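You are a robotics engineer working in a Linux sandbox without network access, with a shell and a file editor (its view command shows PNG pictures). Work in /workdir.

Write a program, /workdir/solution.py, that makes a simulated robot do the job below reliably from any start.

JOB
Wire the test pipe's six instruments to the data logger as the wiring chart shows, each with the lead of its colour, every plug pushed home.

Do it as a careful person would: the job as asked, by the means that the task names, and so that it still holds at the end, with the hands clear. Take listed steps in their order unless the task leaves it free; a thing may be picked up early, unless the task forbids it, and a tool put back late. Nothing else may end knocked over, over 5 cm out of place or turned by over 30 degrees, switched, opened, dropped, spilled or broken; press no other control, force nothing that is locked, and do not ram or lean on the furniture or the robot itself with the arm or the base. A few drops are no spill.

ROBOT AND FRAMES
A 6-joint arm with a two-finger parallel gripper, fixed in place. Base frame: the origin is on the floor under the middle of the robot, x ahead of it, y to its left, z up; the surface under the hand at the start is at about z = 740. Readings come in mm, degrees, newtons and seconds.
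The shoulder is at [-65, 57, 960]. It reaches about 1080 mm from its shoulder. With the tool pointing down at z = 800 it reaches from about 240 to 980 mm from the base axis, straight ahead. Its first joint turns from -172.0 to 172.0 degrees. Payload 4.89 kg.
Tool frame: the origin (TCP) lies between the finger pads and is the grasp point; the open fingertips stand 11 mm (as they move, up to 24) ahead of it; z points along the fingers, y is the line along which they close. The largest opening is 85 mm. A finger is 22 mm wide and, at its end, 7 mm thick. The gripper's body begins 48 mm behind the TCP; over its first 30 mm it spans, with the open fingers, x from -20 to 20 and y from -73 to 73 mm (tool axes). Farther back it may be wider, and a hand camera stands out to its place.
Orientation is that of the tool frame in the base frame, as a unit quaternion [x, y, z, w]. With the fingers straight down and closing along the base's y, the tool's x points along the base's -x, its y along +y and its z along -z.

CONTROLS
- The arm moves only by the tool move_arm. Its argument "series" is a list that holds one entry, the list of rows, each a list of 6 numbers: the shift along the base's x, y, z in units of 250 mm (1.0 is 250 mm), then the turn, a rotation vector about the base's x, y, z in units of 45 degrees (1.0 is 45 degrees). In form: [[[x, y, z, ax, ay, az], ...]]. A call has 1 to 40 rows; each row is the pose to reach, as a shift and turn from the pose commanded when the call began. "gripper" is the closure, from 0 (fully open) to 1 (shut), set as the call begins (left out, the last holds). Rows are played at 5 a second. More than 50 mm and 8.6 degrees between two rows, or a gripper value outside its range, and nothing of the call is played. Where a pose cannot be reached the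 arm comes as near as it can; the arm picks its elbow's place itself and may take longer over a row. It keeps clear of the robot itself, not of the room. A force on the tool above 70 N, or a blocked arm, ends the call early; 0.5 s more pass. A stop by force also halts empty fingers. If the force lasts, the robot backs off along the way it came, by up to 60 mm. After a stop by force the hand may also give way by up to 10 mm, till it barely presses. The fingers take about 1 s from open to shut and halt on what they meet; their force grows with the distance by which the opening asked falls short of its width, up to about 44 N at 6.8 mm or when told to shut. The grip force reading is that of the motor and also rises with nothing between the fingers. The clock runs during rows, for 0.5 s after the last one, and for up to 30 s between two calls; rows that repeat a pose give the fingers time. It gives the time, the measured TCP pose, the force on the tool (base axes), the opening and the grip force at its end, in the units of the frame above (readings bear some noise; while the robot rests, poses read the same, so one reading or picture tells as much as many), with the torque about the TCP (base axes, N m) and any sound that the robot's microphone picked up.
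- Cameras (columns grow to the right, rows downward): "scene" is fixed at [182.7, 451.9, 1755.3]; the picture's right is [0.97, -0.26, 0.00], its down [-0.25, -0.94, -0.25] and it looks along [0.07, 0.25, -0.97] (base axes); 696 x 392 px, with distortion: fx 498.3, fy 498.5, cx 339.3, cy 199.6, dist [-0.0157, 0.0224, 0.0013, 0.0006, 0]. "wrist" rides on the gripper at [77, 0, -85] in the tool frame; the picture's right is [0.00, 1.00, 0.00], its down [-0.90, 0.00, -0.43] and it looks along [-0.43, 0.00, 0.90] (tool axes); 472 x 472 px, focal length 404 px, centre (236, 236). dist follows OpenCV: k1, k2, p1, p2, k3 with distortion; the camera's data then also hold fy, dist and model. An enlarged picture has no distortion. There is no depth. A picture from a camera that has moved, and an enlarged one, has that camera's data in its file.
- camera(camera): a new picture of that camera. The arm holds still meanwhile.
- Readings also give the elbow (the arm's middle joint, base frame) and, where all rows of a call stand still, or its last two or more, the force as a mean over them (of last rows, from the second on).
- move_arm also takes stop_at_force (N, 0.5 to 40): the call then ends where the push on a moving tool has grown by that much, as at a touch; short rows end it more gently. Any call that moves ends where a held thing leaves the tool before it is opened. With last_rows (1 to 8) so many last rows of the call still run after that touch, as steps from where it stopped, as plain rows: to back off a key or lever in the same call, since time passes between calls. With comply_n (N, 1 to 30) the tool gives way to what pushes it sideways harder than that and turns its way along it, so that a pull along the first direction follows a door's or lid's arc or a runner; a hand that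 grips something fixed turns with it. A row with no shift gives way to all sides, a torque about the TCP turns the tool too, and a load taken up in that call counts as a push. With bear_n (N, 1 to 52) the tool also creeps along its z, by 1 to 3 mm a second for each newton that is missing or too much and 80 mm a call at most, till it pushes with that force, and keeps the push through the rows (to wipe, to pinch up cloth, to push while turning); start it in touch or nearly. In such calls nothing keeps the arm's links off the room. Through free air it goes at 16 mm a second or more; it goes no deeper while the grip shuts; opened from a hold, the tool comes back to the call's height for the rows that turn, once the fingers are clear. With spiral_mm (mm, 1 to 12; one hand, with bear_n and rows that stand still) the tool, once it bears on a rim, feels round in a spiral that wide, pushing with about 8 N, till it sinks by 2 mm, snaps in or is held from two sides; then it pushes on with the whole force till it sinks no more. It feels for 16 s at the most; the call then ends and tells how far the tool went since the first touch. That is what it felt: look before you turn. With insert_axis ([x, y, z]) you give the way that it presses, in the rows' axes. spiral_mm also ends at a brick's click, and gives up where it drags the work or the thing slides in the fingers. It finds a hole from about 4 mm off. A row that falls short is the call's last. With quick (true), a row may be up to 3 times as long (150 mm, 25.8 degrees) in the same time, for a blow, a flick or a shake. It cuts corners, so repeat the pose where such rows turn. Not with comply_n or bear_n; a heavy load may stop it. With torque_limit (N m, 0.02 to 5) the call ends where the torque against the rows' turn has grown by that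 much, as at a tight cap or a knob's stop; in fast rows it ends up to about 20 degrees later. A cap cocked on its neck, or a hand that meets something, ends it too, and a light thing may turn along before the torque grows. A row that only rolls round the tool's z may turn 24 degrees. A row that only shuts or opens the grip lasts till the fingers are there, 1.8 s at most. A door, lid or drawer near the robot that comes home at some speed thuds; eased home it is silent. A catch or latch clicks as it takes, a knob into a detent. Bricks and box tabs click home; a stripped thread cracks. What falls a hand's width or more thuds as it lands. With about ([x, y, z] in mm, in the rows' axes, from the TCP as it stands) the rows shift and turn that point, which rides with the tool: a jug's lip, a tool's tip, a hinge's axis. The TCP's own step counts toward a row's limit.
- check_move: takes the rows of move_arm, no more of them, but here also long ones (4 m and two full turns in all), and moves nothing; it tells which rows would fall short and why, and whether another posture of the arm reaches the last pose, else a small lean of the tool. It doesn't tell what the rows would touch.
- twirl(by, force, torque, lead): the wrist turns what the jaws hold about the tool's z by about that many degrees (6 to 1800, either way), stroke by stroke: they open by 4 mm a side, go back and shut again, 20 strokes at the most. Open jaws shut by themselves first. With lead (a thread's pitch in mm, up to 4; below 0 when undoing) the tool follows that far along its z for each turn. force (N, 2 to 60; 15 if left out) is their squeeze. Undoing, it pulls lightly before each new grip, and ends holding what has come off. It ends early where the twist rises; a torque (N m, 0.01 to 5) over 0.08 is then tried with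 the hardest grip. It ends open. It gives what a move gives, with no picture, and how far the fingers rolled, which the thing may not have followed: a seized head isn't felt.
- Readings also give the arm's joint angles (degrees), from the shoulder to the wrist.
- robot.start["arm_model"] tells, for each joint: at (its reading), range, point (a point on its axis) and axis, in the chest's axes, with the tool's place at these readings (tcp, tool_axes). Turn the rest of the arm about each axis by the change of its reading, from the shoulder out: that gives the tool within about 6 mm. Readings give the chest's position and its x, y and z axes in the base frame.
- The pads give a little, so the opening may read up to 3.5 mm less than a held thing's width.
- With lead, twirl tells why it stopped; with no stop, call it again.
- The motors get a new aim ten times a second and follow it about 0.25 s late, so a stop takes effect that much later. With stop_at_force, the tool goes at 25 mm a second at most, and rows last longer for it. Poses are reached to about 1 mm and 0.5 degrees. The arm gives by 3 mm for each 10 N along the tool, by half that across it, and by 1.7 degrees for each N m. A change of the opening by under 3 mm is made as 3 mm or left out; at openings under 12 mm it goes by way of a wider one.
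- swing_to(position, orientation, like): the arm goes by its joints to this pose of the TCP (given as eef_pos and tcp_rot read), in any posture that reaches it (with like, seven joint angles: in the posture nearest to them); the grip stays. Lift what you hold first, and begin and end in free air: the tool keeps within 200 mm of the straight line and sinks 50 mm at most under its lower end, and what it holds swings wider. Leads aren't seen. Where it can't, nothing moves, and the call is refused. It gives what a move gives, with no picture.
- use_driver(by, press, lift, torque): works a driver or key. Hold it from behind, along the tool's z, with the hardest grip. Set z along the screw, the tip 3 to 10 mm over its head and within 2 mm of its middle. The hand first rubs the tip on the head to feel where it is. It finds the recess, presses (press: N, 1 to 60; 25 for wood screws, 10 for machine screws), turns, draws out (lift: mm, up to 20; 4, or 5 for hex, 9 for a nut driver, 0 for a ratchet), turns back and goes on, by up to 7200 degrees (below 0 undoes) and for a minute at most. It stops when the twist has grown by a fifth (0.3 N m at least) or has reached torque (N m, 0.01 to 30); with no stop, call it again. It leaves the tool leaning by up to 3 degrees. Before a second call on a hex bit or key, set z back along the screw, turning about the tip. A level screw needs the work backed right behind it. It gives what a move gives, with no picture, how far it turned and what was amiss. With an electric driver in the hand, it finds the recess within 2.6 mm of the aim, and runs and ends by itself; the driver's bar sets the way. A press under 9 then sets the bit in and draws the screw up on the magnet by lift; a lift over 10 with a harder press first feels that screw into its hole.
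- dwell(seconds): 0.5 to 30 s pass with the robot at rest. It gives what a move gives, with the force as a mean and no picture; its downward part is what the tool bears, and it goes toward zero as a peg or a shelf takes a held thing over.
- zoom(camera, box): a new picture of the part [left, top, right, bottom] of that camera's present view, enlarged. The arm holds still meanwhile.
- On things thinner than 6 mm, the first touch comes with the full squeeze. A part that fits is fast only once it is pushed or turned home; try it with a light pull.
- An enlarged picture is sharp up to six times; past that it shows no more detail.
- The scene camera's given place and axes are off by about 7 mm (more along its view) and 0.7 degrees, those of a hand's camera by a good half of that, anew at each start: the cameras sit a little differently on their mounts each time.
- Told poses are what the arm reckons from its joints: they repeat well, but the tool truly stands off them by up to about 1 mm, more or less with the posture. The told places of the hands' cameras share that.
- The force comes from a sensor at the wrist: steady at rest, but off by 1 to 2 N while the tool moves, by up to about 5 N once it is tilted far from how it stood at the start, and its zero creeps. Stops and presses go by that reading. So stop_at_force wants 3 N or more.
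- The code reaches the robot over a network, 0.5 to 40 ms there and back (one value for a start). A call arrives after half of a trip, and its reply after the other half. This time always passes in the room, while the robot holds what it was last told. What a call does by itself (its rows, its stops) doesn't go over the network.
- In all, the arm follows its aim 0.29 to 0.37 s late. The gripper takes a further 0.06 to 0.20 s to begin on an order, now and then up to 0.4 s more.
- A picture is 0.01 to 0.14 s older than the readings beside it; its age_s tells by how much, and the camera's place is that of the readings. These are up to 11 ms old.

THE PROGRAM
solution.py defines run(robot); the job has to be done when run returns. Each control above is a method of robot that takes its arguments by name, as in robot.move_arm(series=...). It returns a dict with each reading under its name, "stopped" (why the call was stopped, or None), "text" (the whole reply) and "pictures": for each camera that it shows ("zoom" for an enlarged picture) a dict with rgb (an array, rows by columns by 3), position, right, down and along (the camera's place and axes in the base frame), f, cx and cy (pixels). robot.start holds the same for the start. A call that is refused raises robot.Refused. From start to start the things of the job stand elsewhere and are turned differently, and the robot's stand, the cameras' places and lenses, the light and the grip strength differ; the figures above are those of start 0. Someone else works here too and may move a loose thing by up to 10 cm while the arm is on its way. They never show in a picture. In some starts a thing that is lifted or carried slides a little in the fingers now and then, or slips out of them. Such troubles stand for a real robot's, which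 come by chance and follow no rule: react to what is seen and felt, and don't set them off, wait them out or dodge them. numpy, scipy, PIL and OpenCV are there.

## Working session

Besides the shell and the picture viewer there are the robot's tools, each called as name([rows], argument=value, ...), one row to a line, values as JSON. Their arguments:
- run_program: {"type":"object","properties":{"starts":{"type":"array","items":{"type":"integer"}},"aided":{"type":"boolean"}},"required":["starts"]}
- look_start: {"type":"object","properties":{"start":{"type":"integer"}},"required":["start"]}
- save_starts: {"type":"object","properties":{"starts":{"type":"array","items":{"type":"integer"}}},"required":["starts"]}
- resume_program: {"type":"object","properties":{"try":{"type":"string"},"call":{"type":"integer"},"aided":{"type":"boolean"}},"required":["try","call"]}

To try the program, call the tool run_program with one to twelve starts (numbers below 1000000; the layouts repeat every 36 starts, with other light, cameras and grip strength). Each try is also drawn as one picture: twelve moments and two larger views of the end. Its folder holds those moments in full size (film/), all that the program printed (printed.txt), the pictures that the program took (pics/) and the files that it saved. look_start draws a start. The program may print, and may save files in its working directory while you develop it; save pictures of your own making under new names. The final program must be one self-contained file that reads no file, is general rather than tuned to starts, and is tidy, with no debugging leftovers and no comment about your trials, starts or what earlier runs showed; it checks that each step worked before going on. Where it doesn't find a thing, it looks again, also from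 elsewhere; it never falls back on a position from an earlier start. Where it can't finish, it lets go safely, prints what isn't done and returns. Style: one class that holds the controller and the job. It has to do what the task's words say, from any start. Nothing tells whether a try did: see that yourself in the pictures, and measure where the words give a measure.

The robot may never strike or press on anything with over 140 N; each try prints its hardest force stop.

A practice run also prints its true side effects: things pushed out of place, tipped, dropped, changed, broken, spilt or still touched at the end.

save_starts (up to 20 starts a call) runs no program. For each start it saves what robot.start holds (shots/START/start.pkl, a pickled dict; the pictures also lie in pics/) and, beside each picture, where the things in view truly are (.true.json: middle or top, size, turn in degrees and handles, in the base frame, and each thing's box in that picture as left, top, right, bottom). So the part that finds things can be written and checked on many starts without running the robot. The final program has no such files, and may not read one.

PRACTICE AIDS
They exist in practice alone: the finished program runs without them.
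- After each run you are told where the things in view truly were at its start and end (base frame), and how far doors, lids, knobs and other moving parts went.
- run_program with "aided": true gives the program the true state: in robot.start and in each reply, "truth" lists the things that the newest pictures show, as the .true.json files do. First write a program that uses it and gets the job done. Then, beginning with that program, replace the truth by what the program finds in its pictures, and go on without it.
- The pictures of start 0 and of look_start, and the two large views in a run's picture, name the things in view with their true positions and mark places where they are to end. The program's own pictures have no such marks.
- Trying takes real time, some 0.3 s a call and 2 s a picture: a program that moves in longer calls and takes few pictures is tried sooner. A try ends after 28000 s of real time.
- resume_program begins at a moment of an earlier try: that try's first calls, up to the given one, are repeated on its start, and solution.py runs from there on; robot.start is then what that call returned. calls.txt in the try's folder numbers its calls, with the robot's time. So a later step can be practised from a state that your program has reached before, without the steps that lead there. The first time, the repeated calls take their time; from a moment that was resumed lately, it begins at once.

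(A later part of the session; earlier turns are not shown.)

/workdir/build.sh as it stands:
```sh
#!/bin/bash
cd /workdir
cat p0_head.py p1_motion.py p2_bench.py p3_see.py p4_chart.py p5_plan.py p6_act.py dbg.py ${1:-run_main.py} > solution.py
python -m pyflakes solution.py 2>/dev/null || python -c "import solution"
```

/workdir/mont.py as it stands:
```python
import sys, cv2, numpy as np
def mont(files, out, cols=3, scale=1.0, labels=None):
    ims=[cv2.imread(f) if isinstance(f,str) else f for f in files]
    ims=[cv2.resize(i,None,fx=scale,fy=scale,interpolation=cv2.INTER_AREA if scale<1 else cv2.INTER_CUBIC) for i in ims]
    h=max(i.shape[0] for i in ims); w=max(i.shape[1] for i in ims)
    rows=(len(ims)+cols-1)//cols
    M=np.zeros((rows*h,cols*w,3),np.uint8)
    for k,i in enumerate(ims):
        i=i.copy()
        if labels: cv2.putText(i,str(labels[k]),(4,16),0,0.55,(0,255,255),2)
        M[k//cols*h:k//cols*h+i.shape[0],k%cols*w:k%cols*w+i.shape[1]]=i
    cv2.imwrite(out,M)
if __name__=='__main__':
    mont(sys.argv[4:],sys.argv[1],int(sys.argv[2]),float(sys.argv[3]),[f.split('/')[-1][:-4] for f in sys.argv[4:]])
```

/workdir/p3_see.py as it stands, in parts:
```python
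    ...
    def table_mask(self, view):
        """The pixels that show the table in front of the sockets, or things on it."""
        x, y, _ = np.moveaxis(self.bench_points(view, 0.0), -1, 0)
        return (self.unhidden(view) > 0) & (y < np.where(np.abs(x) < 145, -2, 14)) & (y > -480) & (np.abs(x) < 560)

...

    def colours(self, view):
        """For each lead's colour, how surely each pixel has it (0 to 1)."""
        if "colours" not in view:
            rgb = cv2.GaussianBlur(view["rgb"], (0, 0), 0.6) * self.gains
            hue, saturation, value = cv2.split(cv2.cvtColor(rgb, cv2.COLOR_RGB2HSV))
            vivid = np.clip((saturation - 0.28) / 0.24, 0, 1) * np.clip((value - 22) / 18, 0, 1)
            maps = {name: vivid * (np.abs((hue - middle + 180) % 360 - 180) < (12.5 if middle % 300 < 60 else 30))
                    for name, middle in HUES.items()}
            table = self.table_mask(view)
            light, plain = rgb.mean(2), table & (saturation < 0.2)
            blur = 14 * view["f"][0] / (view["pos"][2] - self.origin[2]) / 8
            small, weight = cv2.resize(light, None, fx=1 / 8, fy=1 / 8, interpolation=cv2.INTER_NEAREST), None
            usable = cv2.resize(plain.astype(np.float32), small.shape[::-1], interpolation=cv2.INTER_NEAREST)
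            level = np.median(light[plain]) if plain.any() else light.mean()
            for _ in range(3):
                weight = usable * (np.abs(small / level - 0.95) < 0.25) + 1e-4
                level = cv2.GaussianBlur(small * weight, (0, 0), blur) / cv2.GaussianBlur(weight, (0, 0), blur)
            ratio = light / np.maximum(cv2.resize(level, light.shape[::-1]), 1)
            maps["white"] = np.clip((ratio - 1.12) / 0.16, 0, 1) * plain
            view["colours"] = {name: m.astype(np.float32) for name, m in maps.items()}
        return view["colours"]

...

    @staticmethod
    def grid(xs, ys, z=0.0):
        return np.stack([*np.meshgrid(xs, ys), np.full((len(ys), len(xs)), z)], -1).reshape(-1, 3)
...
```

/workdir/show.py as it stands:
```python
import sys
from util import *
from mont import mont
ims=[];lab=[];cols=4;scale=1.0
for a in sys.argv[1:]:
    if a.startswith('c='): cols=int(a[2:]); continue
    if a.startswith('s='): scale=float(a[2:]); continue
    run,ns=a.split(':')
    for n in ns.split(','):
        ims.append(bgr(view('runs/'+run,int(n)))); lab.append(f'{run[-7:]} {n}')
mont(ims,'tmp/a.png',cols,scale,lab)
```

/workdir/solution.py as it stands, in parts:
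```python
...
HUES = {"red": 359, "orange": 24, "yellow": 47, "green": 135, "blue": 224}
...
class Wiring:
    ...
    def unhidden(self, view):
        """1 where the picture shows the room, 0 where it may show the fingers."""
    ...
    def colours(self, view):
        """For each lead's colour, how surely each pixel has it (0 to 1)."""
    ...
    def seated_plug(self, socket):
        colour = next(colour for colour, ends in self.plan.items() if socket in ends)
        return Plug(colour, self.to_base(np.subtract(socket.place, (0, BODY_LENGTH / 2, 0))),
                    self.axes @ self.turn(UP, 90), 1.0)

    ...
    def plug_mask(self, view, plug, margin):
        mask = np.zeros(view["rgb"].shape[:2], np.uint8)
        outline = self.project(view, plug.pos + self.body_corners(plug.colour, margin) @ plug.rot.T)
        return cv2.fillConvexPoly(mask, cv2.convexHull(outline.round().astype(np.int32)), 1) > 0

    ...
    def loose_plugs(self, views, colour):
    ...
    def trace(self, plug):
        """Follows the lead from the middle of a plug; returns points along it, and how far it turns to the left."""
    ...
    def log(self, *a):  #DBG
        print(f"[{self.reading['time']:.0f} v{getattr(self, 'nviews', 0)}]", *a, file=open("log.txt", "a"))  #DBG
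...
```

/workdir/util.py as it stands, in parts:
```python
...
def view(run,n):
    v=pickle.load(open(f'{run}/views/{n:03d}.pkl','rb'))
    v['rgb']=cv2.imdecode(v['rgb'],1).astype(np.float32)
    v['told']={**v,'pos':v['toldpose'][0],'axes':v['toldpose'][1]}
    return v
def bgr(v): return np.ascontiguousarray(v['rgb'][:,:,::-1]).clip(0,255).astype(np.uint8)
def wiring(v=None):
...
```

```bash
cd /workdir && f(){ echo "== $1 $2"; grep -vE "places|options" runs/020_start$1/log.txt | grep -B7 -A1 "SEATED .* $2" | grep -v inspect | cut -c1-100; }; f 23 "port 6"; f 26 "port 2"; f 29 "port 3"; f 35 "port 4"; grep -h -A7 REPUSH runs/020_start2[13]/log.txt | cut -c1-100;  grep -h "seat inlet pressure" runs/020_start2[13]/log.txt
```

```text
== 23 port 6
[570 v72] seat outlet temperature [ 0.72 -0.02  0.  ] 0.94
[597 v77] grasp [ 121.7 -215.7   27.1] 0.02 [-0.3 -0.9  0.6] [-0.1 -0.9  0.7] 12.9 41.0
[610 v78] held [-0.01  0.83  0.  ] [-0.  -0.  -0.5] 0.75
[610 v78] held [ 0.13  0.9  -0.18] [-0.  -0.3 -0.2] 0.75
[615 v78] enter (0, 0) 4.8 [ 0.1 -0.1] [ 1.3 -5.4  0.4]
[617 v78] push 2 0.7 [-0.1 -0.1] [  1.3 -13.4   2.1] snap
[617 v78] SEATED white port 6 False
[624 v79] seat port 6 [ 1.19 -0.27  0.02] 1.0
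== 26 port 2
[862 v111] seat inlet temperature [ 0.69 -0.14  0.02] 0.98
[888 v116] grasp [ -42.4 -237.9   26.7] 0.02 [0.3 0.6 0.4] [0.3 0.5 0.4] 13.3 34.0
[902 v117] held [-0.77 -0.3  -0.01] [-0.  -0.   0.5] 0.93
[902 v117] held [-0.38 -0.32 -0.5 ] [-0.  -1.1  0.5] 0.95
[906 v117] enter (0, 0) 4.3 [-0.5  0.4] [-2.5 -4.1  0.6]
[908 v117] push 2 1.1 [-0.8  0.5] [ -0.3 -12.1   2.2] snap
[908 v117] SEATED yellow port 2 False
[915 v118] seat port 2 [ 0.69 -0.57  0.  ] 1.0
== 29 port 3
[1068 v135] seat outlet temperature [0.81 0.09 0.  ] 0.97
[1092 v140] grasp [ 261.  -240.3   27.1] 0.42 [ 0.4 -0.8  0.5] [ 0.4 -0.6  0.7] 15.3 26.4
[1113 v141] held [ 0.72 -0.4   0.02] [-0.  -0.   0.3] 0.92
[1113 v141] held [ 0.8  -0.43 -0.32] [ 0.  -2.3  0.2] 0.92
[1118 v141] enter (0, 0) 4.7 [-0.1  0.3] [ 1.3 -5.9  1.8]
[1120 v141] push 2 0.5 [0.1 0.6] [  0.3 -12.4   2.7] snap
[1120 v141] SEATED green port 3 False
[1126 v142] seat port 3 [ 0.61 -0.03 -0.01] 0.97
== 35 port 4
[747 v96] TROUBLE the fingers met something on the way down
[775 v101] grasp [-124.6 -247.6   27.2] 0.02 [-0.1  1.1  0.2] [-0.2  1.   0.3] 14.9 41.6
[791 v102] held [ 0.71 -0.14  0.02] [-0.  -0.1  0.2] 0.88
[791 v102] held [ 1.42 -0.12 -1.24] [-0.  -3.9  0.2] 0.86
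[796 v102] enter (0, 0) 4.9 [-0.2  0.1] [-0.4 -7.1  0.4]
[798 v102] push 2 0.5 [-0.6  0.2] [  0.5 -12.6   3.1] snap
[798 v102] SEATED blue port 4 False
[804 v103] seat port 4 [ 0.5  -0.51  0.  ] 1.0
[1034 v135] REPUSH inlet pressure
[1039 v135] grasp [-299.7   -5.9   69.5] 0.0 [ 0.2 -0.7  0.3] [ 0.2 -1.2  0.4] 12.8 42.1
[1040 v135] push 2 1.5 [0.3 0.1] [  3.2 -10.3   1.9] None
[1042 v135] push 5 1.5 [0.2 0.3] [  5.  -19.4   3.8] None
[1043 v135] push 8 1.4 [0.2 0.3] [  7.6 -29.7   4.4] None
[1045 v135] push 11 1.5 [0.2 0.6] [  9.4 -38.5   5.4] None
[1050 v136] seat inlet pressure [ 0.38 -0.3   0.02] 0.95
[1054 v137] seat inlet temperature [ 0.91 -0.08 -0.01] 0.97
--
[964 v122] REPUSH inlet pressure
[969 v122] grasp [-299.    -8.9   68.4] 0.0 [-1.4 -0.5 -0.9] [-0.9 -1.9 -1.1] 12.9 40.8
[971 v122] push 2 1.2 [0.9 0.3] [  3.2 -11.    0.2] None
[972 v122] push 5 1.2 [0.9 0.3] [  3.2 -18.4   0.5] None
[974 v122] push 8 1.2 [0.8 0.4] [  7.3 -28.4   1.4] None
[975 v122] push 11 1.1 [0.7 0.3] [ 10.4 -37.3   2.5] None
[981 v123] seat inlet pressure [ 0.39 -0.31 -0.01] 0.98
[985 v124] seat inlet temperature [0.53 0.12 0.02] 1.0
[338 v43] seat inlet pressure [ 0.36 -0.13  0.02] 0.97
[1034 v135] seat inlet pressure [ 1.49 -0.32 -0.04] 0.94
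[1050 v136] seat inlet pressure [ 0.38 -0.3   0.02] 0.95
[396 v51] seat inlet pressure [-0.01  0.07 -0.01] 0.98
[964 v122] seat inlet pressure [ 1.17  0.05 -0.05] 1.0
[981 v123] seat inlet pressure [ 0.39 -0.31 -0.01] 0.98
```

```bash
cd /workdir && grep -vE "places|options" runs/020_start29/log.txt | awk '/v45\]/,/v55\] TROUBLE/' | cut -c1-110 | head -48; python show.py 020_start29:45,46,47,48,49,50,54 020_start31:118 c=4 s=0.62
```

```text
[330 v45] inspect yellow [ -18.7 -290.     6.4] [-38.1   7.8   0. ] 0.98 0.97
[337 v45] grasp [ -19.3 -289.3   29.3] 0.28 [-0.1 -0.3  0.8] [-0.3 -0.4  0.8] 12.9 27.1
[354 v46] held [-5.27 -0.1  -0.07] [0.  0.  0.4] 0.92
[354 v46] held [-4.79 -0.09 -0.78] [ 0.  -2.5  0.4] 0.92
[359 v46] enter (0, 0) 5.2 [-0.3 -0.7] [-0.4 -2.7 -1.1]
[361 v46] push 2 2.4 [-0.3 -0.6] [  1.2 -16.    3.5] None
[363 v46] push 5 0.1 [-0.1 -0.7] [  0.9 -16.9   2.9] None
[364 v46] push 8 0.1 [-0.1 -0.5] [  2.3 -26.4   4.6] None
[366 v46] push 11 0.0 [-0.1 -0.4] [  4.1 -35.1   6.4] None
[373 v47] enter (0, 2) 1.8 [-0.6  2.1] [  0.3 -12.8   2.4]
[376 v47] push 2 6.4 [-0.6 -0.5] [  2.8 -23.4  -0.6] None
[377 v47] push 5 4.0 [-0.8 -3. ] [  3.  -27.7   0.6] None
[379 v47] push 8 0.3 [-0.9 -6.8] [  2.9 -24.5  -2.9] None
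[380 v47] push 11 0.3 [-1.  -6.9] [  4.1 -33.5   6.3] None
[383 v48] tip 7
[388 v48] enter (0, 0) 5.7 [-0.3 -0.2] [ 0.4 -0.7 -0.4]
[390 v48] push 2 2.3 [-0.1  0.2] [  3.3 -13.9   2.6] None
[392 v48] push 5 2.3 [-0.1  0.2] [  3.2 -24.3   4.4] None
[394 v48] push 8 2.4 [-0.1  0.2] [  5.4 -34.9   6.3] None
[402 v49] enter (0, -2) 6.0 [ 0.  -1.7] [ 0.2 -0.6  0.5]
[404 v49] push 2 0.2 [ 0.2 -1.9] [ 2.1 -5.5  0.9] None
[406 v49] push 5 0.2 [ 0.2 -1.8] [  3.3 -15.    3.1] None
[407 v49] push 8 0.2 [ 0.1 -1.6] [  3.  -24.9   4.3] None
[409 v49] push 11 0.2 [ 0.2 -1.5] [  4.4 -33.1   6.3] None
[412 v50] tip 14
[416 v50] enter (0, 0) 5.5 [-0.1 -0. ] [ 1.1  0.5 -0.8]
[419 v50] push 2 6.6 [-0.  -0.2] [  4.5 -26.5   5.4] None
[420 v50] push 5 6.6 [-0.1 -0.2] [  6.7 -36.8   7.5] None
[423 v51] tip -7
[428 v51] enter (0, 0) 5.4 [-0.5  0.1] [-0.  -0.5  0.6]
[430 v51] push 2 0.2 [-1.2  0.3] [ 0.7 -7.   1.3] None
[432 v51] push 5 0.2 [-1.3  0.4] [  3.3 -16.4   3.3] None
[433 v51] push 8 0.0 [-1.3  0.5] [  5.1 -25.4   5.2] None
[435 v51] push 11 0.1 [-1.3  0.5] [  6.3 -31.6   6.5] None
[442 v52] enter (2.5, 0) 6.0 [ 2.8 -0.1] [ 0.2 -0.6  0.1]
[445 v52] push 2 0.2 [2.9 0. ] [ 1.  -6.4  1.6] None
[446 v52] push 5 0.2 [2.8 0. ] [  0.4 -15.3   3.5] None
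[448 v52] push 8 0.1 [2.8 0.2] [  2.5 -25.6   4.7] None
[449 v52] push 11 0.0 [2.8 0.2] [  4.  -33.6   6.4] None
[457 v53] enter (-2.5, 0) 6.5 [-2.4  0.1] [-0.1 -0.7  0.3]
[459 v53] push 2 0.4 [-2.1  0. ] [ 2.4 -9.   1.2] None
[461 v53] push 5 0.4 [-2.1  0. ] [  3.8 -17.1   2.3] None
[462 v53] push 8 0.3 [-2.2  0.2] [  3.2 -25.8   3.9] None
[464 v53] push 11 0.4 [-2.2  0.3] [  5.1 -34.7   5.6] None
[467 v54] TROUBLE (held) the yellow plug does not go into port 2
[467 v54] put down [-63. -80.   6.]
[473 v54]   call: stopped in row 11: the force on the tool changed b None [ 0.1 -0.1  0.4]
[476 v54]   call: stopped in row 4: the force on the tool changed by None [0.9 0.  1.6]
```

View /workdir/tmp/a.png

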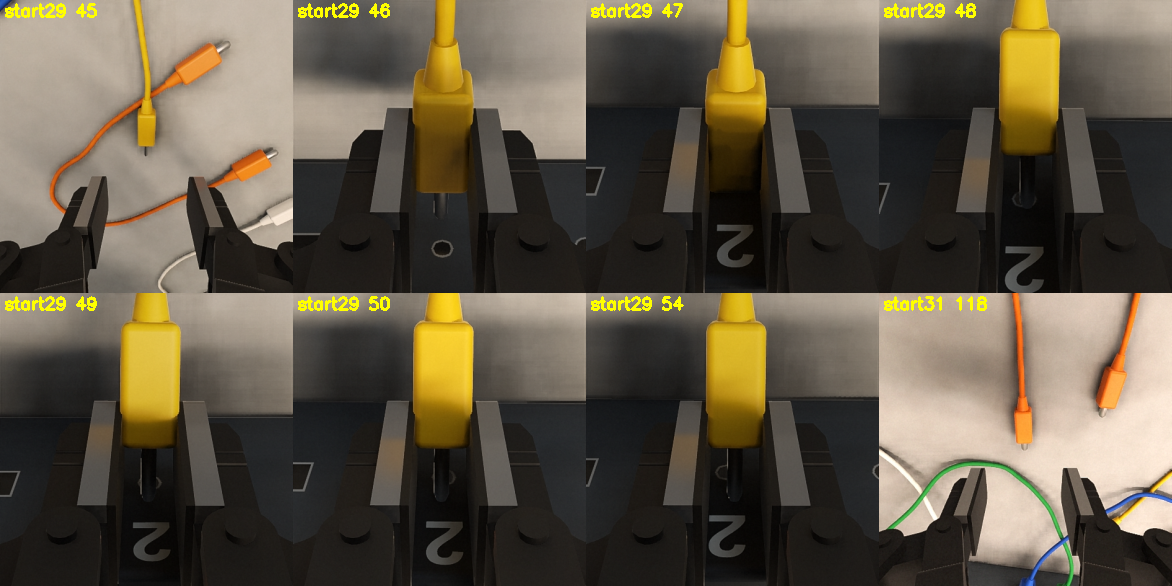

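```bash
cd /workdir && f(){ echo "== $1"; grep -vE "places|options" runs/$1/log.txt | awk "/v$2\]/,/SEATED/" | cut -c1-105|head -26; }; f 020_start30 76; f 020_start32 83; f 020_start26 69; f 020_start35 87; f 015_start14 74; python show.py 020_start30:77,78,79,80 020_start32:84,85,86,87 c=4 s=0.6
```

```text
== 020_start30
[588 v76] inspect white [ 140.4 -304.     5.9] [64.3  4.3 -0. ] 1.0 1.0
[595 v76] grasp [ 138.4 -307.6   27.4] 0.02 [ 0.2 -0.8  0.1] [ 0.2 -0.8  0.4] 12.8 43.0
[614 v77] held [ 0.75 -0.52 -0.01] [-0.   0.   0.5] 0.71
[614 v77] held [ 1.1  -0.55 -0.09] [-0.   1.9  0.1] 0.63
[619 v77] enter (0, 0) 5.4 [-0.2  1. ] [-0.3 -8.5  3.7]
[621 v77] push 2 5.5 [-0.2  1.2] [ -1.  -27.2   6.3] None
[623 v77] push 5 5.4 [-0.1  1.4] [ -0.9 -36.2   8.1] None
[630 v78] enter (0, 2) 4.7 [-0.1  1.3] [ 0.5 -4.8 -0.2]
[632 v78] push 2 5.8 [-0.3  1.5] [  0.5 -24.8   3.7] None
[634 v78] push 5 5.7 [-0.4  1.6] [  0.5 -33.3   5.5] None
[636 v79] tip 7
[641 v79] enter (0, 0) 1.6 [-0.1 -0.7] [  0.1 -12.9   2.5]
[643 v79]   call: stopped in row 8: the force on the tool changed by None [-30.8 -28.7   7.9]
[643 v79] push 2 12.3 [ 0.1 -0.8] [ -1.4 -42.    7.9] None
[649 v80] enter (0, -2) 0.9 [ 0.3 -1.2] [ -0.4 -16.7   3.1]
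[650 v81] tip 14
[655 v81] enter (0, 0) 2.4 [0.1 0.1] [ -1.6 -10.8   1.8]
[658 v81] push 2 10.9 [0.2 0.7] [ -1.3 -38.8   8.8] None
[660 v82] tip -7
[665 v82] enter (0, 0) 4.5 [-0.1 -1.4] [ 0.9 -4.8 -2.3]
[667 v82] push 2 0.5 [-0.3 -1.2] [  2.3 -10.4   0.7] snap
[669 v82] push 5 -0.7 [-0.3 -1.1] [  2.3 -14.7   2.4] None
[669 v82] SEATED white outlet temperature False
== 020_start32
[653 v83] inspect green [ 216.6 -260.4   10.3] [-24.1   9.8  21.8] 1.0 0.45
[660 v83] grasp [ 216.5 -260.1   32. ] 0.13 [ 0.6 -0.2  0.6] [ 0.4 -0.6  2.2] 15.9 41.2
[675 v84] held [-0.79  0.94 -0.03] [0.  0.  0.1] 0.89
[675 v84] held [ 0.34  0.93 -1.34] [ 0.  -0.7  0.1] 0.89
[680 v84] enter (0, 0) 1.1 [-0.1  1.2] [  0.7 -16.9   6. ]
[686 v85] enter (0, 2) 1.1 [-0.2  1.1] [ -1.  -17.2   2.3]
[688 v86] tip 7
[692 v86] enter (0, 0) -1.0 [0.2 0.6] [  1.7 -23.1   6.9]
[698 v87] enter (0, -2) 1.5 [-0.1  0.7] [  0.3 -15.2   6.5]
[700 v87] push 2 4.1 [-0.2  0.7] [ -0.2 -19.9   3.3] None
[702 v87] push 5 1.2 [-0.2  0.9] [  0.8 -19.5   3.6] snap
[702 v87] SEATED green test meter False
== 020_start26
[513 v69] inspect white [ 170.6 -238.6    6.3] [-167.1    1.1    1.9] 0.97 0.97
[520 v69] grasp [ 174.7 -236.8   27.1] 0.02 [0.  0.4 0.2] [0.2 0.5 0.1] 12.8 33.5
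[536 v70] held [ 0.3  -0.36  0.  ] [-0.  -0.   0.5] 0.74
[536 v70] held [ 1.01 -0.32 -0.97] [-0.  -2.7  0.6] 0.76
[540 v70] enter (0, 0) 1.5 [-0.5 -0.2] [ -1.1 -14.5   4.2]
[546 v71] enter (0, 2) 4.4 [-0.4  0.7] [-1.1 -4.2 -1.3]
[548 v71] push 2 0.7 [-0.4  0.6] [-0.4 -9.   1.3] snap
[550 v71] push 5 0.2 [0.1 0.6] [ -1.2 -16.8   3.1] None
[550 v71] SEATED white port 6 True
== 020_start35
[681 v87] inspect white [ 128.2 -173.7   10. ] [170.5   0.4  11.6] 0.8 0.84
[688 v87] grasp [ 132.2 -174.1   30.3] 0.14 [-0.5  1.3  1.5] [-0.2  1.1  1.4] 13.3 41.7
[700 v88] held [-1.95 -0.26 -0.06] [-0.  0. -0.] 0.85
[700 v88] held [-0.04 -0.27 -2.17] [-0.  -0.7 -0. ] 0.83
[705 v88] enter (0, 0) -2.7 [0.4 0.5] [  0.8 -28.5   9.2]
[711 v89] enter (0, 2) 4.7 [-0.2  3.1] [-1.7 -5.8  2.9]
[713 v89] push 2 2.6 [-0.2  3.4] [  0.6 -15.    3.5] snap
[713 v89] SEATED white port 6 False
== 015_start14
[532 v74] inspect yellow [ -47.5 -243.1    8.7] [93.6 -1.4  6.1] 0.98 0.93
[538 v74] grasp [ -46.8 -247.2   29. ] 0.02 [-0.6 -0.2  0.9] [ 0.1 -0.4  1. ] 12.9 23.2
[553 v75] held [-0.67 -0.92 -0.04] [-0.   0.   0.4] 0.9
[553 v75] held [ 0.91 -0.88 -1.6 ] [-0.   0.4  0.5] 0.9
[558 v75] enter (0, 0) -1.3 [0.2 0.6] [  2.4 -23.1   4.8]
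[565 v76] enter (0, 2) 5.9 [0.1 3.1] [ 0.6 -4.   2.6]
[568 v76] push 2 1.5 [-0.3  3.3] [  1.4 -12.2   3.1] snap
[568 v76] SEATED yellow port 2 False
```

View /workdir/tmp/a.png

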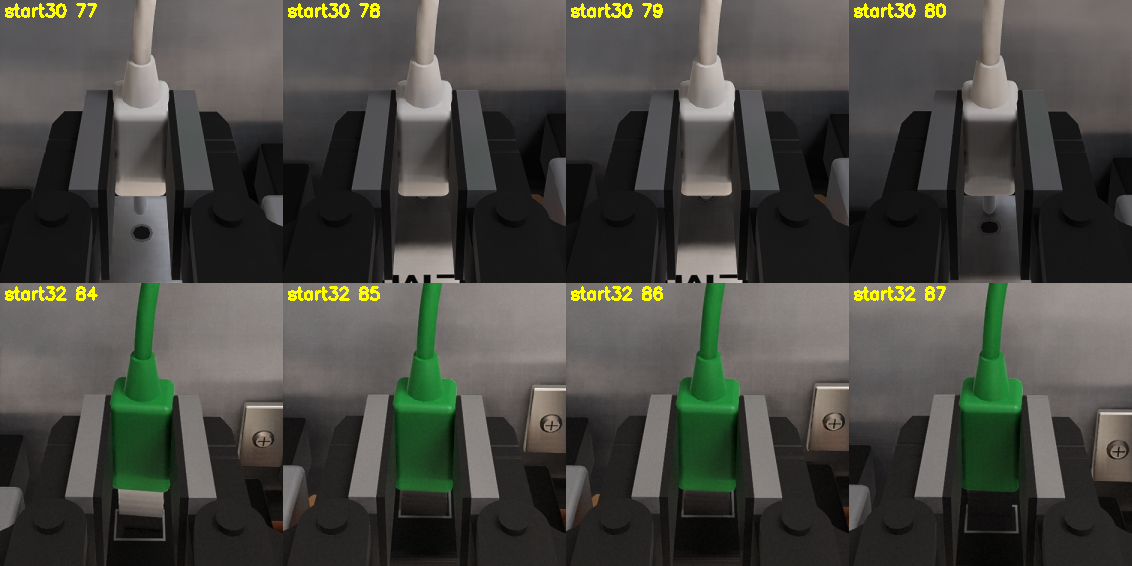

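```bash
cd /workdir && cat > t_hue.py <<'E'
import sys,glob,os
from util import *
import solution as S
# hue statistics of seated plugs in the last 12 seat views of each run
for run in sorted(sum([glob.glob(f'runs/{a}*') for a in sys.argv[1:]],[])):
    n=len(os.listdir(run+'/views')); H={}
    for k in range(n-11,n+1):
        v=view(run,k); w=wiring(v)
        rgb=cv2.GaussianBlur(v['rgb'],(0,0),0.6)*w.gains; h,s,val=cv2.split(cv2.cvtColor(rgb,cv2.COLOR_RGB2HSV))
        for so in S.SOCKETS:
            p=w.seated_plug(so); m=w.plug_mask(v,p,-2)&(w.unhidden(v)>0)&(s>0.45)
            if p.colour in('red','orange','yellow') and m.sum()>50: H.setdefault(p.colour,[]).append((h[m]+180)%360-180)
    print(run[5:],w.gains.round(2),' | '.join(f"{c[0]} {np.percentile(np.concatenate(H[c]),[2,50,98]).round()}" for c in ('red','orange','yellow') if c in H))
E
python t_hue.py 020_ 015_ ; python - <<'E'
from util import *
from mont import mont
ims=[]
for n in (117,118,116):
    v=view('runs/020_start31',n); w=wiring(v); m=w.colours(v)
    ims+=[bgr(v),(np.dstack([m['yellow'],m['orange'],m['red']])*255).astype(np.uint8)]
mont(ims[:4],'tmp/a.png',4,0.7,['']*4)
E
```

```text
015_start1 [0.91 1.01 1.1 ] r [1. 2. 3.] | o [19. 21. 23.] | y [41. 44. 47.]
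015_start10 [1.01 1.01 0.97] r [0. 1. 2.] | o [19. 21. 22.] | y [42. 44. 47.]
015_start13 [0.95 1.01 1.04] r [1. 2. 3.] | o [20. 22. 25.] | y [42. 46. 49.]
015_start14 [0.89 1.02 1.12] r [0. 2. 3.] | o [20. 23. 30.] | y [44. 48. 55.]
015_start15 [0.89 0.99 1.14] r [0. 2. 4.] | o [20. 22. 26.] | y [42. 46. 49.]
015_start16 [0.92 1.01 1.09] r [1. 2. 3.] | o [19. 22. 24.] | y [42. 46. 50.]
015_start17 [0.94 1.   1.07] r [0. 1. 2.] | o [19. 21. 22.] | y [42. 44. 47.]
015_start19 [0.92 0.99 1.1 ] r [-0.  2.  3.] | o [19. 22. 25.] | y [43. 45. 52.]
015_start20 [0.9  1.01 1.1 ] r [0. 2. 3.] | o [19. 22. 25.] | y [42. 44. 48.]
015_start27 [1.01 1.01 0.97] r [0. 1. 2.] | o [20. 22. 27.] | y [42. 46. 50.]
015_start34 [0.91 1.01 1.1 ] r [-1.  2.  3.] | o [19. 23. 25.] | y [43. 48. 50.]
015_start4 [0.9  1.   1.12] r [-1.  2.  3.] | o [19. 21. 26.] | y [41. 45. 50.]
020_start21 [0.94 1.01 1.06] r [1. 2. 3.] | o [20. 22. 26.] | y [42. 46. 49.]
020_start23 [0.96 1.02 1.02] r [1. 2. 3.] | o [19. 21. 24.] | y [42. 44. 48.]
020_start24 [0.94 0.99 1.09] r [1. 2. 3.] | o [20. 23. 25.] | y [42. 46. 48.]
020_start25 [1. 1. 1.] r [0. 2. 2.] | o [19. 21. 24.] | y [42. 44. 47.]
020_start26 [0.94 1.01 1.05] r [1. 2. 3.] | o [20. 22. 24.] | y [43. 45. 48.]
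020_start28 [0.96 1.   1.04] r [-0.  2.  3.] | o [19. 21. 24.] | y [42. 45. 48.]
020_start29 [0.92 1.   1.1 ] r [1. 3. 4.] | o [20. 22. 31.] | y [42. 45. 52.]
020_start30 [0.95 1.02 1.04] r [-1.  1.  2.] | o [20. 22. 25.] | y [43. 47. 51.]
020_start31 [0.91 1.01 1.1 ] r [1. 3. 4.] | o [20. 23. 32.] | y [42. 46. 58.]
020_start32 [0.95 1.01 1.05] r [0. 2. 3.] | o [19. 23. 26.] | y [42. 47. 50.]
020_start33 [0.95 1.01 1.05] r [1. 2. 3.] | o [19. 21. 24.] | y [41. 44. 47.]
020_start35 [0.97 0.99 1.04] r [0. 2. 3.] | o [20. 23. 29.] | y [43. 47. 52.]
```

View /workdir/tmp/a.png

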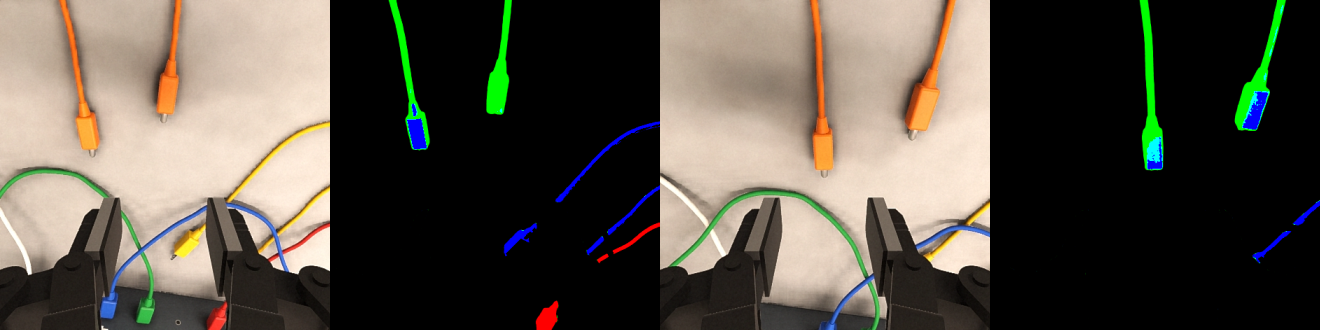

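```bash
cd /workdir && cat > t_bright.py <<'E'
import sys,glob,os
from util import *
for run in sorted(sum([glob.glob(f'runs/{a}*') for a in sys.argv[1:]],[])):
    n=len(os.listdir(run+'/views')); L=[]
    for k in range(10,n-12,3):
        v=view(run,k); w=wiring(v)
        if v['f'][0]>500: continue
        m=w.table_mask(v)
        if m.sum()<20000: continue
        t=v['rgb'][m].max(1); L.append((np.median(t),np.percentile(t,90)))
    L=np.array(L); print(run[5:].replace('_start',':'),np.percentile(L[:,0],[0,50,100]).round().astype(int),L[:,1].max().round(),end=' || ')
E
python t_bright.py 020_ 015_ 013_; python - <<'E'
import pickle,glob,numpy as np
print()
for d in sorted(glob.glob('/workdir/shots/*'),key=lambda d:int(d.split('/')[-1])):
    s=pickle.load(open(d+'/start.pkl','rb')); r=s['pictures']['wrist']['rgb']; print(d.split('/')[-1],int(np.median(r[:250].max(2))),end='; ')
E
```

```text
0 167; 1 147; 2 192; 3 117; 4 86; 5 145; 6 145; 7 113; 8 139; 9 104; 10 109; 11 151; 12 143; 13 172; 14 213; 15 163; 16 177; 17 106; 18 165; 19 175; 20 150; 21 145; 22 156; 23 137; 24 131; 25 143; 26 131; 27 183; 28 129; 29 119; 30 83; 31 228; 32 140; 33 125; 34 148; 35 168; Traceback (most recent call last):
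  File "/workdir/t_bright.py", line 11, in <module>
    L=np.array(L); print(run[5:].replace('_start',':'),np.percentile(L[:,0],[0,50,100]).round().astype(int),L[:,1].max().round(),end=' || ')
                                                                     ~^^^^^
IndexError: too many indices for array: array is 1-dimensional, but 2 were indexed
```

```bash
cd /workdir && sed -i 's/    L=np.array(L); print/    if not L: continue\n    L=np.array(L); print/' t_bright.py && python t_bright.py 020_ 015_ 013_
```

```text
013:11 [115 142 171] 189.0 || 013:12 [108 146 161] 182.0 || 013:2 [125 163 186] 200.0 || 013:27 [134 170 204] 221.0 || 013:34 [105 130 150] 159.0 || 013:4 [118 158 186] 210.0 || 013:5 [109 138 170] 187.0 || 013:6 [104 128 154] 170.0 || 013:7 [ 71 106 133] 148.0 || 013:8 [ 99 130 150] 172.0 || 015:1 [ 98 126 150] 163.0 || 015:10 [ 79 111 135] 150.0 || 015:13 [108 147 175] 204.0 || 015:14 [163 197 247] 255.0 || 015:15 [105 143 173] 195.0 || 015:16 [105 148 181] 203.0 || 015:17 [ 71  98 127] 146.0 || 015:19 [119 166 212] 231.0 || 015:20 [116 140 167] 185.0 || 015:27 [126 171 204] 221.0 || 015:34 [ 95 124 154] 162.0 || 015:4 [134 159 193] 219.0 || 020:21 [119 147 174] 193.0 || 020:23 [ 94 123 152] 172.0 || 020:24 [ 89 122 140] 155.0 || 020:25 [108 146 168] 182.0 || 020:26 [ 86 127 144] 160.0 || 020:28 [101 128 156] 169.0 || 020:29 [153 179 213] 240.0 || 020:30 [ 84 111 138] 151.0 || 020:31 [159 210 251] 255.0 || 020:32 [107 140 165] 177.0 || 020:33 [ 93 125 143] 158.0 || 020:35 [134 166 199] 211.0 || 
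```

save_starts(starts=[36,37,38,39,40,41,42,43,44,45,46,47,48,49,50,51,52,53,54,55])

```text
shots/36: start.pkl, pics/000_scene.true.json, pics/000_wrist.true.json
shots/37: start.pkl, pics/000_scene.true.json, pics/000_wrist.true.json
shots/38: start.pkl, pics/000_scene.true.json, pics/000_wrist.true.json
shots/39: start.pkl, pics/000_scene.true.json, pics/000_wrist.true.json
shots/40: start.pkl, pics/000_scene.true.json, pics/000_wrist.true.json
shots/41: start.pkl, pics/000_scene.true.json, pics/000_wrist.true.json
shots/42: start.pkl, pics/000_scene.true.json, pics/000_wrist.true.json
shots/43: start.pkl, pics/000_scene.true.json, pics/000_wrist.true.json
shots/44: start.pkl, pics/000_scene.true.json, pics/000_wrist.true.json
shots/45: start.pkl, pics/000_scene.true.json, pics/000_wrist.true.json
shots/46: start.pkl, pics/000_scene.true.json, pics/000_wrist.true.json
shots/47: start.pkl, pics/000_scene.true.json, pics/000_wrist.true.json
shots/48: start.pkl, pics/000_scene.true.json, pics/000_wrist.true.json
shots/49: start.pkl, pics/000_scene.true.json, pics/000_wrist.true.json
shots/50: start.pkl, pics/000_scene.true.json, pics/000_wrist.true.json
shots/51: start.pkl, pics/000_scene.true.json, pics/000_wrist.true.json
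shots/52: start.pkl, pics/000_scene.true.json, pics/000_wrist.true.json
shots/53: start.pkl, pics/000_scene.true.json, pics/000_wrist.true.json
shots/54: start.pkl, pics/000_scene.true.json, pics/000_wrist.true.json
shots/55: start.pkl, pics/000_scene.true.json, pics/000_wrist.true.json
```

save_starts(starts=[56,57,58,59,60,61,62,63,64,65,66,67,68,69,70,71,72,73,74,75])

```text
shots/56: start.pkl, pics/000_scene.true.json, pics/000_wrist.true.json
shots/57: start.pkl, pics/000_scene.true.json, pics/000_wrist.true.json
shots/58: start.pkl, pics/000_scene.true.json, pics/000_wrist.true.json
shots/59: start.pkl, pics/000_scene.true.json, pics/000_wrist.true.json
shots/60: start.pkl, pics/000_scene.true.json, pics/000_wrist.true.json
shots/61: start.pkl, pics/000_scene.true.json, pics/000_wrist.true.json
shots/62: start.pkl, pics/000_scene.true.json, pics/000_wrist.true.json
shots/63: start.pkl, pics/000_scene.true.json, pics/000_wrist.true.json
shots/64: start.pkl, pics/000_scene.true.json, pics/000_wrist.true.json
shots/65: start.pkl, pics/000_scene.true.json, pics/000_wrist.true.json
shots/66: start.pkl, pics/000_scene.true.json, pics/000_wrist.true.json
shots/67: start.pkl, pics/000_scene.true.json, pics/000_wrist.true.json
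shots/68: start.pkl, pics/000_scene.true.json, pics/000_wrist.true.json
shots/69: start.pkl, pics/000_scene.true.json, pics/000_wrist.true.json
shots/70: start.pkl, pics/000_scene.true.json, pics/000_wrist.true.json
shots/71: start.pkl, pics/000_scene.true.json, pics/000_wrist.true.json
shots/72: start.pkl, pics/000_scene.true.json, pics/000_wrist.true.json
shots/73: start.pkl, pics/000_scene.true.json, pics/000_wrist.true.json
shots/74: start.pkl, pics/000_scene.true.json, pics/000_wrist.true.json
shots/75: start.pkl, pics/000_scene.true.json, pics/000_wrist.true.json
```

save_starts(starts=[76,77,78,79,80,81,82,83,84,85,86,87,88,89,90,91,92,93,94,95])

```text
shots/76: start.pkl, pics/000_scene.true.json, pics/000_wrist.true.json
shots/77: start.pkl, pics/000_scene.true.json, pics/000_wrist.true.json
shots/78: start.pkl, pics/000_scene.true.json, pics/000_wrist.true.json
shots/79: start.pkl, pics/000_scene.true.json, pics/000_wrist.true.json
shots/80: start.pkl, pics/000_scene.true.json, pics/000_wrist.true.json
shots/81: start.pkl, pics/000_scene.true.json, pics/000_wrist.true.json
shots/82: start.pkl, pics/000_scene.true.json, pics/000_wrist.true.json
shots/83: start.pkl, pics/000_scene.true.json, pics/000_wrist.true.json
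shots/84: start.pkl, pics/000_scene.true.json, pics/000_wrist.true.json
shots/85: start.pkl, pics/000_scene.true.json, pics/000_wrist.true.json
shots/86: start.pkl, pics/000_scene.true.json, pics/000_wrist.true.json
shots/87: start.pkl, pics/000_scene.true.json, pics/000_wrist.true.json
shots/88: start.pkl, pics/000_scene.true.json, pics/000_wrist.true.json
shots/89: start.pkl, pics/000_scene.true.json, pics/000_wrist.true.json
shots/90: start.pkl, pics/000_scene.true.json, pics/000_wrist.true.json
shots/91: start.pkl, pics/000_scene.true.json, pics/000_wrist.true.json
shots/92: start.pkl, pics/000_scene.true.json, pics/000_wrist.true.json
shots/93: start.pkl, pics/000_scene.true.json, pics/000_wrist.true.json
shots/94: start.pkl, pics/000_scene.true.json, pics/000_wrist.true.json
shots/95: start.pkl, pics/000_scene.true.json, pics/000_wrist.true.json
```

```bash
cd /workdir && python - <<'E'
import pickle,glob,numpy as np,cv2
R=[]
for d in sorted(glob.glob('/workdir/shots/*'),key=lambda d:int(d.split('/')[-1])):
    s=pickle.load(open(d+'/start.pkl','rb')); r=s['pictures']['wrist']['rgb'][:250].astype(np.float32)
    m=np.median(r,(0,1)); noise=np.median(np.abs(r-cv2.GaussianBlur(r,(0,0),1.5)))*1.5
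    R.append((int(m.max()),int(d.split('/')[-1]),round(float(m[0]/m[2]),2),round(float(noise),1)))
R.sort(); print(R[:10]); print(R[-12:]); print(sorted(R,key=lambda r:r[2])[:3],sorted(R,key=lambda r:r[2])[-4:]); print(sorted(R,key=lambda r:r[3]/r[0])[-5:])
E
```

```text
[(73, 56, 1.55, 2.1), (83, 30, 1.11, 0.7), (86, 4, 1.34, 1.8), (94, 50, 1.49, 1.5), (98, 81, 1.18, 2.3), (104, 9, 1.22, 1.7), (105, 40, 1.06, 1.2), (106, 17, 1.12, 0.8), (108, 43, 1.2, 2.3), (108, 74, 1.07, 2.3)]
[(172, 78, 1.02, 1.7), (173, 49, 1.17, 2.1), (173, 87, 1.16, 1.0), (174, 41, 0.94, 1.8), (175, 19, 1.14, 1.6), (177, 16, 1.13, 0.8), (180, 64, 0.96, 2.3), (183, 27, 0.95, 1.4), (183, 47, 1.08, 1.5), (192, 2, 1.02, 1.6), (213, 14, 1.2, 0.8), (228, 31, 1.18, 1.7)]
[(140, 69, 0.9, 2.0), (109, 10, 0.94, 1.2), (174, 41, 0.94, 1.8)] [(113, 91, 1.43, 1.0), (94, 50, 1.49, 1.5), (73, 56, 1.55, 2.1), (119, 29, 1.55, 1.2)]
[(86, 4, 1.34, 1.8), (108, 43, 1.2, 2.3), (108, 74, 1.07, 2.3), (98, 81, 1.18, 2.3), (73, 56, 1.55, 2.1)]
```

```bash
cd /workdir && cp p3_see.py old/p3_see_v2.py && python - <<'E'
s=open('p3_see.py').read()
a=s.index("    def colours(self"); b=s.index("    @staticmethod\n    def grid")
s=s[:a]+'''    def balanced(self, view, blur):
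        """The picture's brightness, its colours with highlights kept neutral, and where a channel is overexposed."""
        raw = cv2.GaussianBlur(view["rgb"], (0, 0), blur)
        rgb = raw * self.gains
        return rgb.mean(2), np.minimum(rgb, 255 * self.gains.min()), np.clip((raw - 240) / 14, 0, 1)

    def colours(self, view):
        """For each lead's colour, how surely each pixel has it (0 to 1)."""
        if "colours" not in view:
            light, rgb, burnt = self.balanced(view, 0.6)
            _, saturation, value = cv2.split(cv2.cvtColor(rgb, cv2.COLOR_RGB2HSV))
            hue = cv2.cvtColor(rgb * (1 + 0.22 * burnt), cv2.COLOR_RGB2HSV)[..., 0]
            misses = np.array([np.abs((hue - middle + 180) % 360 - 180) for middle in HUES.values()])
            vivid = np.clip((saturation - 0.28) / 0.24, 0, 1) * np.clip((value - 22) / 18, 0, 1)
            maps = dict(zip(HUES, vivid * (misses <= np.minimum(misses.min(0), 30))))
            plain = self.table_mask(view) & (saturation < 0.2)
            level = self.table_brightness(view, light, plain)
            contrast = np.clip((255 * self.gains.mean() / level - 1) / 0.3, 0.4, 1)
            maps["white"] = np.clip(((light / level - 1) / contrast - 0.12) / 0.16, 0, 1) * plain
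            view["colours"] = {name: sureness.astype(np.float32) for name, sureness in maps.items()}
        return view["colours"]

    def table_brightness(self, view, light, plain):
        """For each pixel, how bright the bare table round it is."""
        blur = 14 * view["f"][0] / (view["pos"][2] - self.origin[2]) / 8
        small, usable = light[4::8, 4::8], plain[4::8, 4::8].astype(np.float32)
        level = np.median(light[plain]) if plain.any() else light.mean()
        for _ in range(3):
            weight = usable * (np.abs(small / level - 0.95) < 0.25) + 1e-4
            level = cv2.GaussianBlur(small * weight, (0, 0), blur) / cv2.GaussianBlur(weight, (0, 0), blur)
        return np.maximum(cv2.resize(level, light.shape[::-1]), 1)

    def edge_image(self, view, colour):
        """An image that drops at the outline of a thing of this colour."""
        key = "edges of " + colour
        if key not in view:
            light, rgb, _ = self.balanced(view, 0.9)
            chroma = rgb - rgb.mean(2, keepdims=True)
            if colour == "white":
                image = np.log(np.maximum(light - 1.5 * np.linalg.norm(chroma, axis=2), 0) + 40)
            else:
                tint = np.cos(np.radians(HUES[colour] - np.array([0, 120, 240]))) / np.sqrt(1.5)
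                along = chroma @ tint
                aside = np.sqrt(np.maximum((chroma ** 2).sum(2) - along ** 2, 0))
                image = np.maximum(along - 1.2 * aside, 0) / (0.5 * light + 45)
            view[key] = image.astype(np.float32)
        return view[key]

'''+s[b:]
open('p3_see.py','w').write(s)
E
./build.sh; cat > t_exp.py <<'E'
import sys,time
from util import *
from mont import mont
import solution as S
def cm(m): 
    C={'red':(0,0,255),'orange':(0,140,255),'yellow':(0,255,255),'green':(0,200,0),'blue':(255,60,0),'white':(255,255,255)}
    return np.clip(sum(m[c][...,None]*np.array(C[c]) for c in C),0,255).astype(np.uint8)
ims=[]
for run,n,g in (('020_start31',12,1.0),('020_start31',12,1.15),('020_start31',36,1.0),('020_start31',36,1.15),('015_start14',36,1.2),('020_start29',12,1.35),('015_start17',12,0.65)):
    vs=[view('runs/'+run,k) for k in (n-2,n-1,n)]
    for v in vs: v['rgb']=np.minimum(v['rgb']*g+(np.random.randn(*v['rgb'].shape)*2.5 if g<1 else 0),255).clip(0).astype(np.float32)
    w=wiring(vs[-1]); w.overview=vs; w.loose=[p for c in w.plan for p in w.loose_plugs(vs,c)]
    print(run,n,g,[int(np.median(v['rgb'].max(2))) for v in vs],len(w.loose),' '.join(f'{p.colour[0]}{p.score:.2f}/{len(w.trace(p)[0])}' for p in w.loose))
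    if run=='020_start31' and g>1: ims+=[bgr(vs[2]),cm(w.colours(vs[2]))]
for n in (117,118):
    v=view('runs/020_start31',n); w=wiring(v); ims+=[cm(w.colours(v))]
    v=view('runs/020_start31',n); v['rgb']=np.minimum(v['rgb']*1.15,255); ims+=[cm(w.colours(v))]
mont(ims,'tmp/a.png',4,0.65,['']*8)
E
python t_exp.py
```

```text
020_start31 12 1.0 [244, 240, 243] 2 o0.80/5 w0.92/5
020_start31 12 1.15 [255, 255, 255] 2 y0.80/5 w0.85/5
020_start31 36 1.0 [206, 189, 172] 12 r0.98/32 r0.97/13 y0.98/62 y0.98/62 b0.97/16 b0.92/16 g0.98/62 g0.98/62 o0.99/62 o0.98/62 w0.96/19 w0.96/19
020_start31 36 1.15 [236, 217, 197] 12 r0.98/32 r0.98/13 y0.99/62 y0.97/62 b0.97/16 b0.94/16 g0.98/62 g0.98/62 o0.98/62 o0.98/62 w0.95/19 w0.94/19
015_start14 36 1.2 [229, 243, 195] 12 r0.98/62 r0.97/62 y0.95/26 y0.92/62 b0.97/62 b0.96/62 g0.95/62 g0.94/62 o0.98/62 o0.95/62 w0.96/62 w0.94/62
020_start29 12 1.35 [222, 244, 241] 12 r0.88/62 r0.87/62 y0.93/62 y0.92/62 b0.96/62 b0.88/62 g0.95/62 g0.95/62 o0.71/62 o0.69/62 w0.86/62 w0.80/62
015_start17 12 0.65 [53, 61, 77] 12 r0.98/62 r0.98/62 y0.98/62 y0.98/62 b0.98/62 b0.98/62 g0.87/62 g0.74/62 o0.99/62 o0.99/62 w0.96/62 w0.95/62
```

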